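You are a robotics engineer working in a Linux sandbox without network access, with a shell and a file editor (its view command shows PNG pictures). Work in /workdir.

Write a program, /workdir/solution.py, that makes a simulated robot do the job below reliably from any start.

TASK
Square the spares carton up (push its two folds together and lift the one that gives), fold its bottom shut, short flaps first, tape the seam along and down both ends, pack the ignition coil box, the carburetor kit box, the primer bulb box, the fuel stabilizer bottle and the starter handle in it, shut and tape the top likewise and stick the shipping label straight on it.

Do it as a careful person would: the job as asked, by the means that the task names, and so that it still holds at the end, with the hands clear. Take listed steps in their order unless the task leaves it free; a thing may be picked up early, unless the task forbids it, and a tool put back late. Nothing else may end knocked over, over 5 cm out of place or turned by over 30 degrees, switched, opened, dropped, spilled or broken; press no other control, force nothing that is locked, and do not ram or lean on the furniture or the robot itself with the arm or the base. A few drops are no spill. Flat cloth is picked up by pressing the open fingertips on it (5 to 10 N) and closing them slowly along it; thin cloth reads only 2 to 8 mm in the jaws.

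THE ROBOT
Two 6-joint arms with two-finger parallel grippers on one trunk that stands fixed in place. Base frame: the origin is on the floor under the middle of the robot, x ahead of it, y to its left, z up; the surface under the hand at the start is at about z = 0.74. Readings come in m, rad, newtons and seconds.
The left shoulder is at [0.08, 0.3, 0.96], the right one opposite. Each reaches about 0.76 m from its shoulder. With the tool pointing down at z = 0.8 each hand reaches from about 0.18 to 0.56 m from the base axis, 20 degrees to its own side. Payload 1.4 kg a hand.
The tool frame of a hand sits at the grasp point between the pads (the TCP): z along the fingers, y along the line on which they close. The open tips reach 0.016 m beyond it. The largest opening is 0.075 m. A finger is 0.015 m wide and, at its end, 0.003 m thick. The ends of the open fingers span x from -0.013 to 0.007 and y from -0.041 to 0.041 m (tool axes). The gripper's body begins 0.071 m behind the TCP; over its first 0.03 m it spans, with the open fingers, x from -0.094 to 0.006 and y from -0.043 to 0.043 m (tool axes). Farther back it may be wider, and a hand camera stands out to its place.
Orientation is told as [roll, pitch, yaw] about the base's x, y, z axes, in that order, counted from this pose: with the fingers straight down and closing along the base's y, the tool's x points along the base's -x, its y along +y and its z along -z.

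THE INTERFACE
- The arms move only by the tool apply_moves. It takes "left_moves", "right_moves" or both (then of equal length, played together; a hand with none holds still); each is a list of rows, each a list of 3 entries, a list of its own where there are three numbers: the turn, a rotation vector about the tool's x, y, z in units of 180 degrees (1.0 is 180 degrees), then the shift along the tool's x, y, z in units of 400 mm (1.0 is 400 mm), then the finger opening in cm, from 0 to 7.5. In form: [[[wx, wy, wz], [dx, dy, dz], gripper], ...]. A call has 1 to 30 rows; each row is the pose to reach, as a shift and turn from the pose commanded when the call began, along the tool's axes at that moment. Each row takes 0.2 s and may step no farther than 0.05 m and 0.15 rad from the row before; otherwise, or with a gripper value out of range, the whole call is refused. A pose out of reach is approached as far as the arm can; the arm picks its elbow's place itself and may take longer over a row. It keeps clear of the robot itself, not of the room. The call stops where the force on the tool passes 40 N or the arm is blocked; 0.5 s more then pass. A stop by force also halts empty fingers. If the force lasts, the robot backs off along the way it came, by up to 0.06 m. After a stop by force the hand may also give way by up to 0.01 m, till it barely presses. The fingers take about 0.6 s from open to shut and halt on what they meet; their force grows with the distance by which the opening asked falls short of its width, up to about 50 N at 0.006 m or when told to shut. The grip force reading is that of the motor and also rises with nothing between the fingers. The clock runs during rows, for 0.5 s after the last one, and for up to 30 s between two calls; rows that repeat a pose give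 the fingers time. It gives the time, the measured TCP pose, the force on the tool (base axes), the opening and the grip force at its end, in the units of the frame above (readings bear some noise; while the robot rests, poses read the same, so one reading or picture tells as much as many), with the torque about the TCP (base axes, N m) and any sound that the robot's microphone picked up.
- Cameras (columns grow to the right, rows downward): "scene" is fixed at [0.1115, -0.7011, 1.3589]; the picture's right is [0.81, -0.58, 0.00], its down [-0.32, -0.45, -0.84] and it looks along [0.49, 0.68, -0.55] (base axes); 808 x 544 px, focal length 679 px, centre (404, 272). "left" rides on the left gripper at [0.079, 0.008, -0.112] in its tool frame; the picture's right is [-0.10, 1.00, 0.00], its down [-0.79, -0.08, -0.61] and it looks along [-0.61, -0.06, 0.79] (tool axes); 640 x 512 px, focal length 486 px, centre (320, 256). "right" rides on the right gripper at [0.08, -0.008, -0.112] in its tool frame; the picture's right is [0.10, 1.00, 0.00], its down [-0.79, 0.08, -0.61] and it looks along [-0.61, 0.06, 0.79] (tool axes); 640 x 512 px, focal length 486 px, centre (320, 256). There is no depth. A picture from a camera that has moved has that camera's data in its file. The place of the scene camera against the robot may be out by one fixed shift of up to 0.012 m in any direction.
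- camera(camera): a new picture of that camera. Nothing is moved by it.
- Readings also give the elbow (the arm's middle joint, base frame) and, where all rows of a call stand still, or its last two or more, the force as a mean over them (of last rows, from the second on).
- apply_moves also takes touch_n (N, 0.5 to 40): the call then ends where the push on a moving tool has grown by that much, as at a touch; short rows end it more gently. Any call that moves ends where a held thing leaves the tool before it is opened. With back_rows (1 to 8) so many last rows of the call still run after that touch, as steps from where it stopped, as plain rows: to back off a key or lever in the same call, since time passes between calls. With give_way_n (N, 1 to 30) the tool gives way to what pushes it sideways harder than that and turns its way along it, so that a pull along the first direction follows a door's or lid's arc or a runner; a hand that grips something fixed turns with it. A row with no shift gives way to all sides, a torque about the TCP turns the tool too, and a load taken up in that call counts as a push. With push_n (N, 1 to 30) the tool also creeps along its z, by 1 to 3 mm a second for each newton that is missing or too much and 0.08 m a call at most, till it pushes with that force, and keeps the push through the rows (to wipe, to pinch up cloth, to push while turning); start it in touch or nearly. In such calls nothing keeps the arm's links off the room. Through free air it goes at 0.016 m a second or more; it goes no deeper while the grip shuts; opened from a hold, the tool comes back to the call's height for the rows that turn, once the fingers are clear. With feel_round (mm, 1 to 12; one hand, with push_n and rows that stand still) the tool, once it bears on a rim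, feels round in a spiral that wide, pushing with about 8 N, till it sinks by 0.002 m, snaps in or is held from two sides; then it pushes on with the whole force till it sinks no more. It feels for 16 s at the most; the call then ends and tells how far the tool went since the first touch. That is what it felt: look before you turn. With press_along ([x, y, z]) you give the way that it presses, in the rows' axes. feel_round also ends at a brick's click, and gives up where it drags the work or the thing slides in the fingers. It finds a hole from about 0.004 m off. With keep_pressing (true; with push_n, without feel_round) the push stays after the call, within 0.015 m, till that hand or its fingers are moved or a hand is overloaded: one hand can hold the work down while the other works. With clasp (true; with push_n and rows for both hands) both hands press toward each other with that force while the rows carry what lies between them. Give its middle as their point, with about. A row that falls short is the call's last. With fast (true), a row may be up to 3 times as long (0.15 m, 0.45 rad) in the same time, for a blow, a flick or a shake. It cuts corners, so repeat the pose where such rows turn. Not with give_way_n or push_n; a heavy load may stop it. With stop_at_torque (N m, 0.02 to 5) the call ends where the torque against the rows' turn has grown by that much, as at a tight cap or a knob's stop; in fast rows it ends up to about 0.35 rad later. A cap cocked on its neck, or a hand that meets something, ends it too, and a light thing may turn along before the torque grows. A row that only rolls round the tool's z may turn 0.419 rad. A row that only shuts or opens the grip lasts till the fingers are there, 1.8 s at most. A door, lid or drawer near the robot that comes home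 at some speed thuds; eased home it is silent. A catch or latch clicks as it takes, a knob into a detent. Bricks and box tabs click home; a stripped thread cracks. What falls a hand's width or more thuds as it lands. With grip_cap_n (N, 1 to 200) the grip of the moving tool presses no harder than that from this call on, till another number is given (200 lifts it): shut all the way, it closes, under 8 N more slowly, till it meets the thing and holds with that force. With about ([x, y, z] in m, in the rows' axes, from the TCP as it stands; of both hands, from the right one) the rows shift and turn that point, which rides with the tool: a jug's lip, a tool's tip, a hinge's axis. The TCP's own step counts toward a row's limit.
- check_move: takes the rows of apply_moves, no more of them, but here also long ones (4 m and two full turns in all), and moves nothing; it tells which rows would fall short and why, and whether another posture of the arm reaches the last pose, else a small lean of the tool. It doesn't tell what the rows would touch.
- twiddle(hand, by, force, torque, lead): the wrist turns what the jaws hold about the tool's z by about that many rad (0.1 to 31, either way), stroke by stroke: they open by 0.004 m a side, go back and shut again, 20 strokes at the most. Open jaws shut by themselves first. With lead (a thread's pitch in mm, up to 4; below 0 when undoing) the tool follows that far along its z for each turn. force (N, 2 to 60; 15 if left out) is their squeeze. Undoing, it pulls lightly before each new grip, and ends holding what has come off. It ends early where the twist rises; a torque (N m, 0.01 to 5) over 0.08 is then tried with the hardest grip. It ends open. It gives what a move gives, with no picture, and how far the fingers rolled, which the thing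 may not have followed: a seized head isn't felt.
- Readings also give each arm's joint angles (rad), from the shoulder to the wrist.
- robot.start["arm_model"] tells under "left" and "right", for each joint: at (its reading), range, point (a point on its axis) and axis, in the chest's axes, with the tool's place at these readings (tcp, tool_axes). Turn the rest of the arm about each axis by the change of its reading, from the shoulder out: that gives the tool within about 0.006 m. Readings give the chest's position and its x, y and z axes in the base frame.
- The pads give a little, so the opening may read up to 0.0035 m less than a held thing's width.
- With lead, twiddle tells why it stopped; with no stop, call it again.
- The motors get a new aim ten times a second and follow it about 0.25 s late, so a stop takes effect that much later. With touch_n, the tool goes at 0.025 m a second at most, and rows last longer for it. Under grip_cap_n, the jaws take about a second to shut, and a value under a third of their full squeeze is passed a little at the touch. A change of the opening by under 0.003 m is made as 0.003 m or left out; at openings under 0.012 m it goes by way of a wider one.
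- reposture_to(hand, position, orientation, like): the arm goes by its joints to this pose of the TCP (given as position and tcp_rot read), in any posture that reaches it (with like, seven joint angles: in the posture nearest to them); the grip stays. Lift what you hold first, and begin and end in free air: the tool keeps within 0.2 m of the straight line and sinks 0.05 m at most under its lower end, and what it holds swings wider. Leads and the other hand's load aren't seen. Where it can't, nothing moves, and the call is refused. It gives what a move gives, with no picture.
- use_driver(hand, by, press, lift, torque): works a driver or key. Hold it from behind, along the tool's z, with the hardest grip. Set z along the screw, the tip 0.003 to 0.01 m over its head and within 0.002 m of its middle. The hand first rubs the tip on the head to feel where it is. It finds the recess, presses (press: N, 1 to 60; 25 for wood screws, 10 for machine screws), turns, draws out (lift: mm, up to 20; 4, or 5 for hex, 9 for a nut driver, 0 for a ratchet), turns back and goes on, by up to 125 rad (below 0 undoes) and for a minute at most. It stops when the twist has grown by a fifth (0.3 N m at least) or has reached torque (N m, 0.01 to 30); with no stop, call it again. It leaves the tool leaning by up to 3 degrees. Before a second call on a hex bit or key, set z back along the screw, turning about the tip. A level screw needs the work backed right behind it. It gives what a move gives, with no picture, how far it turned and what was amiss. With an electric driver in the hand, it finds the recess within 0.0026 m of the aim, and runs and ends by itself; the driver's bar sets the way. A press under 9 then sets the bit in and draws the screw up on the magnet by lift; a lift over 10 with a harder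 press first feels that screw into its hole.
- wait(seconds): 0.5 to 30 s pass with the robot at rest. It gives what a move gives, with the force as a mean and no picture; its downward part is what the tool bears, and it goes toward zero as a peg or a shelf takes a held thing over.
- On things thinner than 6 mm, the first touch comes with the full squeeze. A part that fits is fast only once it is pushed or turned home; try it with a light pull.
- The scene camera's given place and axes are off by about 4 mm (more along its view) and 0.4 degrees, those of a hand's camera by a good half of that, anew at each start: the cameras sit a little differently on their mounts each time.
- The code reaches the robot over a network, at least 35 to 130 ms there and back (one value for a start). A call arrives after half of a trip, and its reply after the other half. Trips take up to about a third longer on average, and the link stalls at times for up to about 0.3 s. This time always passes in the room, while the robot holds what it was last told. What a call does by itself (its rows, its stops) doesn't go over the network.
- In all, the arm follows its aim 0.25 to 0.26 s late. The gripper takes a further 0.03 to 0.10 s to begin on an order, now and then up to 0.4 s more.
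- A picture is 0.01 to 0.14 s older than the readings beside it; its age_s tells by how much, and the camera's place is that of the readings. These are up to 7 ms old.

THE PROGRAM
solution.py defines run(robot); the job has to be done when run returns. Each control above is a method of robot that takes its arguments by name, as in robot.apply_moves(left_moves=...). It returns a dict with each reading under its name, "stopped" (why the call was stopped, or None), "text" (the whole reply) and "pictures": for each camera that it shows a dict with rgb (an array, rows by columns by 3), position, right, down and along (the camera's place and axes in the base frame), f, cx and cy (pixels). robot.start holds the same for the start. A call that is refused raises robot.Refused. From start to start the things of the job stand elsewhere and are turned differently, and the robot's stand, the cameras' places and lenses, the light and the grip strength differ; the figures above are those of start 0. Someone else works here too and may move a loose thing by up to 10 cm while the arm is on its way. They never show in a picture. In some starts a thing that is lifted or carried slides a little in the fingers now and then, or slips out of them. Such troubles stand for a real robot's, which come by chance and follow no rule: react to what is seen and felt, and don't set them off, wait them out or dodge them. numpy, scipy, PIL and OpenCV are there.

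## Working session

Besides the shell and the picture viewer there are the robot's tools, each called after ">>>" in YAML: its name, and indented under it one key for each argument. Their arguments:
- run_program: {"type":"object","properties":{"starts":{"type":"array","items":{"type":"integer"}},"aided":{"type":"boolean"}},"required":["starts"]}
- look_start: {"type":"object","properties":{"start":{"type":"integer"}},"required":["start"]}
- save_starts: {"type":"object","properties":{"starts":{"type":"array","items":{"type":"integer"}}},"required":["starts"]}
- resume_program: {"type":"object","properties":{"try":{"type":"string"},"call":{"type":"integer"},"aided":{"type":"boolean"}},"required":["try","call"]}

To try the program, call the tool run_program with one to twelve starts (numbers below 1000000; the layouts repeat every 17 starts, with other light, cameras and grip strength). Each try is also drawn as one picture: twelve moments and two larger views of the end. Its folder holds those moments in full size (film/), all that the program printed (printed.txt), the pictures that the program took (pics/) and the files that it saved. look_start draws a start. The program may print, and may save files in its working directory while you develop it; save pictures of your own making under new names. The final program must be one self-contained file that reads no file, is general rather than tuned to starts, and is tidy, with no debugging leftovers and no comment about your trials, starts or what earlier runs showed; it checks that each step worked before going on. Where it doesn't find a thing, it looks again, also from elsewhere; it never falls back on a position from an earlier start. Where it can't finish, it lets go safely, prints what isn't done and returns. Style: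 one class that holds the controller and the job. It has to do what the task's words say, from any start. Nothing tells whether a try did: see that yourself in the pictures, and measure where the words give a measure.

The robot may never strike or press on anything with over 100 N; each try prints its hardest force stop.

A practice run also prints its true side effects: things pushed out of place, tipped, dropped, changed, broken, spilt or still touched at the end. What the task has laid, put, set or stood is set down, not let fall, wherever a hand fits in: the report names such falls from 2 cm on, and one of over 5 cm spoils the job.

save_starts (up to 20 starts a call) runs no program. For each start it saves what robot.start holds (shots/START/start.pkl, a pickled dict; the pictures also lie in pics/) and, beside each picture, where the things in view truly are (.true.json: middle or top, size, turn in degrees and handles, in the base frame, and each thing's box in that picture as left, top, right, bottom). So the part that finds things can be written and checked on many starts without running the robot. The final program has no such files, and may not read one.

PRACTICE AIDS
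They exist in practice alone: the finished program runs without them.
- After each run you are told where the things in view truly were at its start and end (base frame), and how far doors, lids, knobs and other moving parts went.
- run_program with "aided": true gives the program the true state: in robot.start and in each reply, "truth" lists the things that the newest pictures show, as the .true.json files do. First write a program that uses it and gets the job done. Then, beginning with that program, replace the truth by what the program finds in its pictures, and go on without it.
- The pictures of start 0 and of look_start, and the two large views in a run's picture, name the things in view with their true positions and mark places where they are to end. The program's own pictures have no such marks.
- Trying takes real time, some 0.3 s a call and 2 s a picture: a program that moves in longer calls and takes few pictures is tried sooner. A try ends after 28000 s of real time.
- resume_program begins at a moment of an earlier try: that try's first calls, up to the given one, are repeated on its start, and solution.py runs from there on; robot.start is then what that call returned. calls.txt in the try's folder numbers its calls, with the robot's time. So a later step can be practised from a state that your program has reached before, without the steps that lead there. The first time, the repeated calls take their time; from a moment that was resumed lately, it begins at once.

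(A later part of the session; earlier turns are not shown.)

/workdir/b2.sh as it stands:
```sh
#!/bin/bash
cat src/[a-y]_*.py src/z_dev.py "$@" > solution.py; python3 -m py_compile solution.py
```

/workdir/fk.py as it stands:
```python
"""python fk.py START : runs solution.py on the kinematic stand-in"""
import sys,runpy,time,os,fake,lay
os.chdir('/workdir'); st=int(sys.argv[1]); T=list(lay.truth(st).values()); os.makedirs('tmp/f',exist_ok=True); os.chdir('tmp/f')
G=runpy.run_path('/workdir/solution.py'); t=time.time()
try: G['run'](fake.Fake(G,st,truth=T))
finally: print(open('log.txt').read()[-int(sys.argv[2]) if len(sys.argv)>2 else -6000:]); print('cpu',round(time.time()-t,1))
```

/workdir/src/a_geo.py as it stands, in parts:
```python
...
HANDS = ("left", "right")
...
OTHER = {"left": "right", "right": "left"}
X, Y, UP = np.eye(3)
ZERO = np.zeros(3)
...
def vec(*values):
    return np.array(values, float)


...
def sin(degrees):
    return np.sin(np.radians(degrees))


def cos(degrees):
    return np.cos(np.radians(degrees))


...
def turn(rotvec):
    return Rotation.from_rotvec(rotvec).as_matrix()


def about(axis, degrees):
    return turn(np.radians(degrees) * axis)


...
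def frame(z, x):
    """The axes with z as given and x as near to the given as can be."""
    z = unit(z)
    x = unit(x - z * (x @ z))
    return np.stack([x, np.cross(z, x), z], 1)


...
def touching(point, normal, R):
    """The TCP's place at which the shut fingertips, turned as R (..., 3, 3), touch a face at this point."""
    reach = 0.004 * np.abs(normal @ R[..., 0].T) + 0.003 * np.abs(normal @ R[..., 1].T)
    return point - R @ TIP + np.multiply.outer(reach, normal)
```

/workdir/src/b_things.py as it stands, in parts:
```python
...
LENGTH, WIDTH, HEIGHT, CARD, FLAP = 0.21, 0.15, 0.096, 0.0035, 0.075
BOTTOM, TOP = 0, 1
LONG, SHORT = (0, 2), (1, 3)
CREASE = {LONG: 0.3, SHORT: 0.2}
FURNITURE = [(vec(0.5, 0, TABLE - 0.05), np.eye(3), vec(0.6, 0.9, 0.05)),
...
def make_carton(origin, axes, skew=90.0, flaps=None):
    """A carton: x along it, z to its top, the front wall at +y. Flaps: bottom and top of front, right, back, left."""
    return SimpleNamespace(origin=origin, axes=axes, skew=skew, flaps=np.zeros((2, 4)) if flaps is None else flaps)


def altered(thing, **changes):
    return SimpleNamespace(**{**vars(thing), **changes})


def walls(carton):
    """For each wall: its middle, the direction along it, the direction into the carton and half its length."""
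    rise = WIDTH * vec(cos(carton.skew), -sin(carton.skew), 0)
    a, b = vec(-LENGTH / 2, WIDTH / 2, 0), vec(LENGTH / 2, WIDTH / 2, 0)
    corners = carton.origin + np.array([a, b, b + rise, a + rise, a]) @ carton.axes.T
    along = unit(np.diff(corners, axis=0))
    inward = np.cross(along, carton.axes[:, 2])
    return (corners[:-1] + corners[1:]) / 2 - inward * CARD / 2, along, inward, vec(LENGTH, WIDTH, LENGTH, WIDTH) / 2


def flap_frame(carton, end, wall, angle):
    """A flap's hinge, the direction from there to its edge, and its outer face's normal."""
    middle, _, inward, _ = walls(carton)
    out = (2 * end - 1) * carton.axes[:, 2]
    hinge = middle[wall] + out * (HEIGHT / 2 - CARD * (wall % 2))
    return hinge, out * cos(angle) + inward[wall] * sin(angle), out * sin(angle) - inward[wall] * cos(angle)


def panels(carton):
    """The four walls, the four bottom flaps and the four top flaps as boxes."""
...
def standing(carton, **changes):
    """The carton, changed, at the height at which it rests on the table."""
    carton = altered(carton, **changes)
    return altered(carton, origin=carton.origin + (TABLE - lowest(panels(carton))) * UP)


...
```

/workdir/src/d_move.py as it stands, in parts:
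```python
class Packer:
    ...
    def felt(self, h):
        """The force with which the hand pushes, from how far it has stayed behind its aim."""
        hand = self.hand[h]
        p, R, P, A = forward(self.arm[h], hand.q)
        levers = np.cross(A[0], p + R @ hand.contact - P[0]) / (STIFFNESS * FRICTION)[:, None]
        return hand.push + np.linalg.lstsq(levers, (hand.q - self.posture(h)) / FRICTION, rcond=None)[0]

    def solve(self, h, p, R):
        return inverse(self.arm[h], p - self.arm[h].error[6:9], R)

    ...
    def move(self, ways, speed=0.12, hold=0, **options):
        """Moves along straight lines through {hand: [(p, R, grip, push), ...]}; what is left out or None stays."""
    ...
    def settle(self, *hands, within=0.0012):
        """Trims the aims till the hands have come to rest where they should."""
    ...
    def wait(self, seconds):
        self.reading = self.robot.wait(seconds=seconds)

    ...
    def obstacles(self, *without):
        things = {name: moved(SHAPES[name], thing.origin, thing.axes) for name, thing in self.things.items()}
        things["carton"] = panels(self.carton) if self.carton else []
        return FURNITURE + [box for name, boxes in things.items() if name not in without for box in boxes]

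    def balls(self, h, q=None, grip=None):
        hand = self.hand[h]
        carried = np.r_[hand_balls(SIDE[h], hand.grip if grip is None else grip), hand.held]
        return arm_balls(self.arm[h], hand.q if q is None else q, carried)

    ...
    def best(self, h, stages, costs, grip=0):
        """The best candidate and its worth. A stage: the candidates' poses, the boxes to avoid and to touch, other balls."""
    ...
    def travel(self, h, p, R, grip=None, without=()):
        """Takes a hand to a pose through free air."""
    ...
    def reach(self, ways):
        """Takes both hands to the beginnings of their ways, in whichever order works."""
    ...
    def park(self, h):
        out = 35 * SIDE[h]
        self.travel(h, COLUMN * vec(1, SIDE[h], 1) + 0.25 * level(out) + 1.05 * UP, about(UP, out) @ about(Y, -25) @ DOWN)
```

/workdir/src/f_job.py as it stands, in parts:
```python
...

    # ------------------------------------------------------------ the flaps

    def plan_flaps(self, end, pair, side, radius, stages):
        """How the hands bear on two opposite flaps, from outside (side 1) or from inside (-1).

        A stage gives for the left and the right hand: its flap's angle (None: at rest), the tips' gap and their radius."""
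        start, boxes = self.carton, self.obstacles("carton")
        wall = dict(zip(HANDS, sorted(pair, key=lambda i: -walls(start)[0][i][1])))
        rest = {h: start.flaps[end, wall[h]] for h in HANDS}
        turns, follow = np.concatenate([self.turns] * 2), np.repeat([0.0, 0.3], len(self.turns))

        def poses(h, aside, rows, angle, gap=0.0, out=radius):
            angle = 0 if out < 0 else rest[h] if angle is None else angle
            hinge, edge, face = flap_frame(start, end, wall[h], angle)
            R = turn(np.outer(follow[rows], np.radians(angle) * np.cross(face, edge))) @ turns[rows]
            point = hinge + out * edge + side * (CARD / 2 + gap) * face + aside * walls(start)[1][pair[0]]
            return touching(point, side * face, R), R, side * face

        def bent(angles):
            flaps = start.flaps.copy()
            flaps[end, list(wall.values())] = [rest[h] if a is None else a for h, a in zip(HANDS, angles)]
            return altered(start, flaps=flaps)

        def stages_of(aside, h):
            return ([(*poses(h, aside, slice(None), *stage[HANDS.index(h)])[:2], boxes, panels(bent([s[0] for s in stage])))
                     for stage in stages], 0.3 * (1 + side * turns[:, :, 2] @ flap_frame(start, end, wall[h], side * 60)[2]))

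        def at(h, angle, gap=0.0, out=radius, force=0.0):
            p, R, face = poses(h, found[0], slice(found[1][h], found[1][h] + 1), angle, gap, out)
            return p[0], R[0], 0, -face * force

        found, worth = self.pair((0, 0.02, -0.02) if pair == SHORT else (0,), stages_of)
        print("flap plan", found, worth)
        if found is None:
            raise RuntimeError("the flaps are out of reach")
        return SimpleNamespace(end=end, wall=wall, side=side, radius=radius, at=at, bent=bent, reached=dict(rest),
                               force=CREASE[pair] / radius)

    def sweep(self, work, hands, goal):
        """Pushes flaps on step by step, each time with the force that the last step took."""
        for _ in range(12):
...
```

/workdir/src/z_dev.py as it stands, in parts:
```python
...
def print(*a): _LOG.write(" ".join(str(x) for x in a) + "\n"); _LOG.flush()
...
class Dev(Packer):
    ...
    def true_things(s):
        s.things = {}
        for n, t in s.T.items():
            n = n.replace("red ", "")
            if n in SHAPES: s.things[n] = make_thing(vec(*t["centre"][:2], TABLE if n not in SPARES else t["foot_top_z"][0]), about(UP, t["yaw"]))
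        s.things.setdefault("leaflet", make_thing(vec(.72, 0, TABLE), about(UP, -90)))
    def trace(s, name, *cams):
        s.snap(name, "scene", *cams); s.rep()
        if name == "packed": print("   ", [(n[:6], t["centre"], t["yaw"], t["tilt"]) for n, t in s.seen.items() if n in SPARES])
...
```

```bash
cd /workdir
python3 - <<'E'
s=open('src/f_job.py').read()
i=s.index("    # ------------------------------------------------------------ the flaps")
s=s[:i]+'''    # ------------------------------------------------------------ the flaps

    def plan_flap(self, h, carton, end, wall, stages, radius, side=1, aside=0.0, other=None):
        """How a hand bears on a flap, from outside (side 1) or from inside (-1).

        A stage gives the flap's angle (None: at rest), the tips' gap from it and their distance from the hinge."""
        turns, follow = np.concatenate([self.turns] * 2), np.repeat([0.0, 0.3], len(self.turns))
        rest, boxes = carton.flaps[end, wall], self.obstacles("carton")

        def poses(rows, angle, gap=0.0, out=radius):
            angle = 0 if out < 0 else rest if angle is None else angle
            hinge, edge, face = flap_frame(carton, end, wall, angle)
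            R = turn(np.outer(follow[rows], np.radians(angle) * np.cross(face, edge))) @ turns[rows]
            point = hinge + out * edge + side * (CARD / 2 + gap) * face + aside * walls(carton)[1][wall % 2]
            return touching(point, side * face, R), R, side * face

        def at(angle, gap=0.0, out=radius, force=0.0):
            p, R, face = poses(slice(k, k + 1), angle, gap, out)
            return p[0], R[0], 0, -face * force

        k, worth = self.best(h, [(*poses(slice(None), *stage)[:2], boxes,
                                  panels(bent(carton, end, [wall], rest if stage[0] is None else stage[0])), other) for stage in stages],
                             0.3 * (1 + side * turns[:, :, 2] @ flap_frame(carton, end, wall, side * 60)[2]))
        return SimpleNamespace(hand=h, end=end, wall=wall, side=side, radius=radius, at=at, worth=worth, angle=rest,
                               force=CREASE[wall % 2] / radius)

    def balls_at(self, h, p, R, grip=0, *_):
        return self.balls(h, self.solve(h, p, R)[0], grip)

    def plan_short_flaps(self, end, stages, radius, side):
        """Each hand's work on the short flap of its side; the first stage is that where the hands are nearest."""
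        near, far = sorted(SHORT, key=lambda i: -walls(self.carton)[0][i][1])
        plans = []
        for aside in (0, 0.02, -0.02):
            left = self.plan_flap("left", self.carton, end, near, stages, radius, side, aside)
            if left.worth > -np.inf:
                other = self.balls_at("left", *left.at(*stages[0]))
                plans.append((left, self.plan_flap("right", self.carton, end, far, stages, radius, side, aside, other)))
        return self.choose(plans, "the short flaps are out of reach")

    @staticmethod
    def choose(plans, trouble):
        """The plan whose worst part is the best."""
        plans = [plan for plan in plans if min(part.worth for part in plan) > -np.inf]
        if not plans:
            raise RuntimeError(trouble)
        print("   plans", [[round(part.worth, 2) for part in plan] for plan in plans])
        return max(plans, key=lambda plan: min(part.worth for part in plan))

    def sweep(self, works, goal):
        """Pushes flaps on step by step, each time with the force that the last step took. An idle hand takes that force up."""
        bearing = self.hand[OTHER[works[0].hand]].push[2] * UP
        for step in range(10):
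            ways, gains = {}, []
            for work in works:
                hinge, edge, face = flap_frame(self.carton, work.end, work.wall, 0)
                spot = self.point(work.hand) - hinge
                spot = spot @ edge - 1j * (spot @ face)
                now = np.angle(spot, deg=True) + work.side * np.degrees((CARD / 2 + 0.003) / work.radius)
                force = np.clip(self.felt(work.hand) @ work.at(now, force=1)[3], 0.5 * work.force, 1.4 * work.force)
                print("   sweep", work.hand, round(now), "r %.3f" % abs(spot), "f %.1f" % force, self.felt(work.hand).round(1))
                left = work.side * (goal - now)
                if left > 4 and abs(spot) > 0.03:
                    ways[work.hand] = [work.at(now + work.side * min(22, left + 3) * f / 3, force=force) for f in (1, 2, 3)]
                    gains.append(work.side * (now - work.angle))
                work.angle = now
            if not ways or step > 1 and max(gains) < 2.5:
                break
            if len(works) == 1:
                ways[OTHER[work.hand]] = [(None, None, None, bearing - way[3] * vec(1, 1, 0)) for way in ways[work.hand]]
            self.move(ways, speed=0.07)
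        return all(work.side * (goal - work.angle) < 12 for work in works)

    @staticmethod
    def release(work):
        """The way on which a hand lets its flap spring back."""
        return [work.at(work.angle * f) for f in np.linspace(0.95, 0.5, 5)] + [work.at(0.45 * work.angle, 0.015)]

    def let_spring(self, works, seconds):
        """Holds the flaps till their creases have set, and lets them go."""
        self.trace("bent")
        self.wait(seconds)
        self.move({work.hand: self.release(work) for work in works}, speed=0.06)
        for work in works:
            self.carton = bent(self.carton, work.end, [work.wall], 0.58 * work.angle)

    def splay(self):
        """Bends the short top flaps out, so that a hand fits into the carton."""
        stages = [(None, 0.015), (None, 0.015, FLAP + 0.02), (None,), (-40,), (-80,)]
        works = self.plan_short_flaps(TOP, stages, 0.052, -1)
        self.reach({work.hand: [work.at(*stages[1])] for work in works})
        self.move({work.hand: [work.at(*stages[0]), work.at(None)] for work in works}, speed=0.06)
        self.settle(*HANDS, within=0.003)
        self.sweep(works, -80)
        self.let_spring(works, 4)

    def fold_short(self, end, angle):
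        """Bends the short flaps in: each by itself while the other hand backs the far wall, then both on to the angle."""
        back, off = (None, 0, -0.016), (None, 0.015, -0.016)
        works = left, right = self.plan_short_flaps(end, [(90,), (angle,), (45,), (None,), (None, 0.02), back, off], 0.047, 1)
        self.reach({"left": [left.at(None, 0.02)], "right": [right.at(*off)]})
        self.move({"left": [left.at(None)], "right": [right.at(*back)]}, speed=0.05)
        self.settle(*HANDS, within=0.003)
        self.trace("start")
        self.sweep([left], 90)
        around = [left.at(20, 0.02), left.at(0, 0.015, 0.02), left.at(*off)]
        self.move({"left": self.release(left) + around + [left.at(*back)],
                   "right": [(None, None, None, ZERO)] * 6 + [right.at(*off), right.at(None, 0.015), right.at(None)]}, speed=0.09)
        self.settle(*HANDS, within=0.003)
        self.sweep([right], 90)
        self.move({"left": around[::-1] + [left.at(45, 0.005)], "right": [(None, None, None, -right.force * UP)]}, speed=0.09)
        self.sweep(works, 90)
        self.sweep(works, angle)
        self.let_spring(works, 8)

    def plan_straddle(self, h, end, first):
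        """How a hand's open fingers hold both short flaps down, clear of the long flap that comes first."""
        carton, toward = bent(self.carton, end, SHORT, 90), walls(self.carton)[2][first]
        grid = list(product(range(10, 31, 4), (0.016, 0.02, 0.024, 0.028)))
        R = np.array([frame(toward * sin(tilt) - UP * cos(tilt), -toward) for tilt, _ in grid])
        p = touching(carton.origin + HEIGHT / 2 * UP + np.outer([beyond for _, beyond in grid], toward), UP, R)
        stages = [(p + rise * UP, R, self.obstacles("carton"), panels(bent(carton, end, [first], angle)))
                  for rise, angle in ((0, 0), (0, 45), (0, 70), (0.05, 0))]
        k, worth = self.best(h, stages, np.zeros(len(grid)), 7.5)
        print("   straddle", h, first, k is not None and grid[k], worth)
        return SimpleNamespace(hand=h, pose=(p[k], R[k], 7.5), worth=worth)

    def fold_long(self, end):
        """One hand holds the short flaps down while the other lays a long flap over them; then it lays the second."""
        carton, plans = bent(self.carton, end, SHORT, 90), []
        stages = [(90,), (45,), (None,), (None, 0.02)]
        for h, wall in product(HANDS, LONG):
            straddle = self.plan_straddle(h, end, wall)
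            for aside in (0, 0.03, -0.03) if straddle.worth > 0 else ():
                first = self.plan_flap(OTHER[h], carton, end, wall, stages, 0.055, 1, aside, self.balls_at(h, *straddle.pose))
                if first.worth > 0:
                    plans.append((straddle, first, self.plan_flap(h, bent(carton, end, [wall], 90), end, 2 - wall, stages, 0.055,
                                                                  other=self.balls_at(OTHER[h], *first.at(90)))))
        straddle, first, second = self.choose(plans, "the long flaps are out of reach")
        h, (p, R, _) = straddle.hand, straddle.pose
        self.reach({h: [(p + 0.045 * UP, R, 7.5)], first.hand: [first.at(None, 0.02)]})
        self.move({h: [(p + 0.028 * UP,)]}, speed=0.05)
        self.settle(h)
        self.trace("above", h)
        self.move({h: [(p - 0.007 * UP, None, None, -5 * UP)], first.hand: [first.at(None)]}, speed=0.04, hold=1)
        self.trace("straddled", h)
        if not self.sweep([first], 90):
            self.move({h: [(None, None, None, ZERO), (p + 0.045 * UP,)], first.hand: [first.at(None, 0.02)]}, speed=0.05)
            return
        self.move({h: [(None, None, None, ZERO), (p + 0.02 * UP,), (p + 0.03 * UP - 0.06 * R[:, 2],)],
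                   first.hand: [first.at(91, force=11)]}, speed=0.07)
        self.carton = bent(carton, end, [first.wall], 90)
        self.trace("first")
        self.travel(h, *second.at(None, 0.02)[:3])
        self.move({h: [second.at(None)]}, speed=0.05)
        self.sweep([second], 90)
        self.move({work.hand: [work.at(91, force=9)] for work in (first, second)})
        self.let_spring([first, second], 4)
'''
open('src/f_job.py','w').write(s)
s=open('src/b_things.py').read()
s=s.replace("CREASE = {LONG: 0.3, SHORT: 0.2}","CREASE = (0.3, 0.23)")
s=s.replace('''def walls(carton):''','''def bent(carton, end, flaps, angle):
    angles = carton.flaps.copy()
    angles[end, list(flaps)] = angle
    return altered(carton, flaps=angles)


def walls(carton):''')
open('src/b_things.py','w').write(s)
E
cat > tmp/dbg1.py <<'E'
def run(robot):
    d=Dev(robot,state=('036_start3',304)); d.true_things()
    for h in HANDS: robot.put(h,*d.hand[h].command)
    d.carton=None; d.wait(.5); d.park('right'); d.park('left')
    class Done(Exception): pass
    def stop(w): raise Done
    d.reach=stop
    def t(f,*a):
        try: f(*a)
        except (Done,RuntimeError) as e: print('  ',f.__name__,e)
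    for place,hd in (((.39,0),90),((.39,0),115),((.40,-.01),140),((.42,-.02),150)):
      print(place,hd)
      up=make_carton(vec(*place,0),about(UP,hd),flaps=np.array([[90.]*4,[0]*4])); dn=make_carton(vec(*place,0),about(UP,hd)@about(X,180))
      d.carton=standing(dn)
      if hd<130: t(d.fold_short,BOTTOM,150)
      d.carton.flaps[0,[1,3]]=88; t(d.fold_long,BOTTOM)
      d.carton=standing(up)
      if hd<130: t(d.splay); d.carton.flaps[1,[1,3]]=-45; t(d.fold_short,TOP,127)
      d.carton.flaps[1,[1,3]]=75; t(d.fold_long,TOP)
E
./b2.sh tmp/dbg1.py; python3 fk.py 3 30000 2>&1| sed 's/np.float64//g' | tail -80
```

```text
(0.39, 0) 90
   plans [[(0.69), (0.28)], [(0.72), (0.67)], [(0.4), (0.24)]]
   fold_short 
   straddle left 0 False -inf
   straddle left 2 (26, 0.028) 1.0823915213121729
   straddle right 0 False -inf
   straddle right 2 (26, 0.028) 1.081793905943307
   plans [[(1.08), (0.96), (0.01)]]
   fold_long 
   splay the short flaps are out of reach
   plans [[(0.58), (0.58)], [(0.3), (0.37)], [(0.77), (0.71)]]
   fold_short 
   straddle left 0 (26, 0.028) 1.0823915213126896
   straddle left 2 False -inf
   straddle right 0 (26, 0.028) 1.0817939059427186
   straddle right 2 False -inf
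   plans [[(1.08), (0.95), (0.08)], [(1.08), (0.96), (0.18)]]
   fold_long 
(0.39, 0) 115
   plans [[(0.53), (0.46)], [(0.64), (0.51)], [(0.48), (0.43)]]
   fold_short 
   straddle left 0 False -inf
   straddle left 2 (26, 0.028) 1.0819774621575102
   straddle right 0 False -inf
   straddle right 2 (26, 0.028) 1.082878297818211
   plans [[(1.08), (0.27), (0.81)], [(1.08), (1.04), (0.92)]]
   fold_long 
   splay the short flaps are out of reach
   plans [[(0.44), (0.56)], [(0.33), (0.33)], [(0.28), (0.48)]]
   fold_short 
   straddle left 0 (26, 0.028) 1.0819774621584146
   straddle left 2 (14, 0.016) 0.7113788128847468
   straddle right 0 (26, 0.028) 1.0828782978171951
   straddle right 2 False -inf
   plans [[(1.08), (0.19), (1.17)], [(1.08), (1.04), (1.17)]]
   fold_long 
(0.4, -0.01) 140
   straddle left 0 False -inf
   straddle left 2 False -inf
   straddle right 0 False -inf
   straddle right 2 (26, 0.028) 1.0841892236087214
   fold_long the long flaps are out of reach
   straddle left 0 (22, 0.024) 1.0571331674232998
   straddle left 2 (26, 0.028) 1.0854220951981144
   straddle right 0 (26, 0.028) 1.0841892236077741
   straddle right 2 False -inf
   plans [[(1.06), (0.45), (1.27)], [(1.06), (0.61), (1.27)], [(1.06), (1.07), (1.27)]]
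   fold_long 
(0.42, -0.02) 150
   straddle left 0 False -inf
   straddle left 2 False -inf
   straddle right 0 False -inf
   straddle right 2 (26, 0.028) 1.084820265787238
   fold_long the long flaps are out of reach
   straddle left 0 (10, 0.016) 0.25913444337882613
   straddle left 2 (26, 0.028) 1.0854083144294866
   straddle right 0 (26, 0.028) 1.0848202657864707
   straddle right 2 False -inf
   plans [[(0.26), (0.66), (1.28)], [(0.26), (1.0), (1.28)], [(0.26), (1.21), (1.28)]]
   fold_long 

cpu 37.0
```

```bash
cd /workdir && ls && wc -l src/*.py
```

```text
__pycache__
b.sh
b2.sh
dat.py
e1.py
e10.py
e11.py
e12.py
e12b.py
e13.py
e14.py
e14b.py
e15.py
e16.py
e17.py
e18.py
e19.py
e2.py
e20.py
e21.py
e22.py
e23.py
e24.py
e25.py
e26.py
e3.py
e4.py
e5.py
e6.py
e7.py
e8.py
e9.py
f12.py
fake.py
fk.py
geo.py
kin.py
lay.py
lib.py
m.sh
mont.py
pics
runs
shots
solution.py
src
start0
t1.py
t2.py
t3.py
t3b.py
t4.py
t5.py
t6.py
tmp
v
vis.py
  210 src/a_geo.py
  120 src/b_things.py
  298 src/d_move.py
   73 src/e_square.py
  242 src/f_job.py
  133 src/g_tape.py
  111 src/h_pack.py
   96 src/z_dev.py
 1283 total
```

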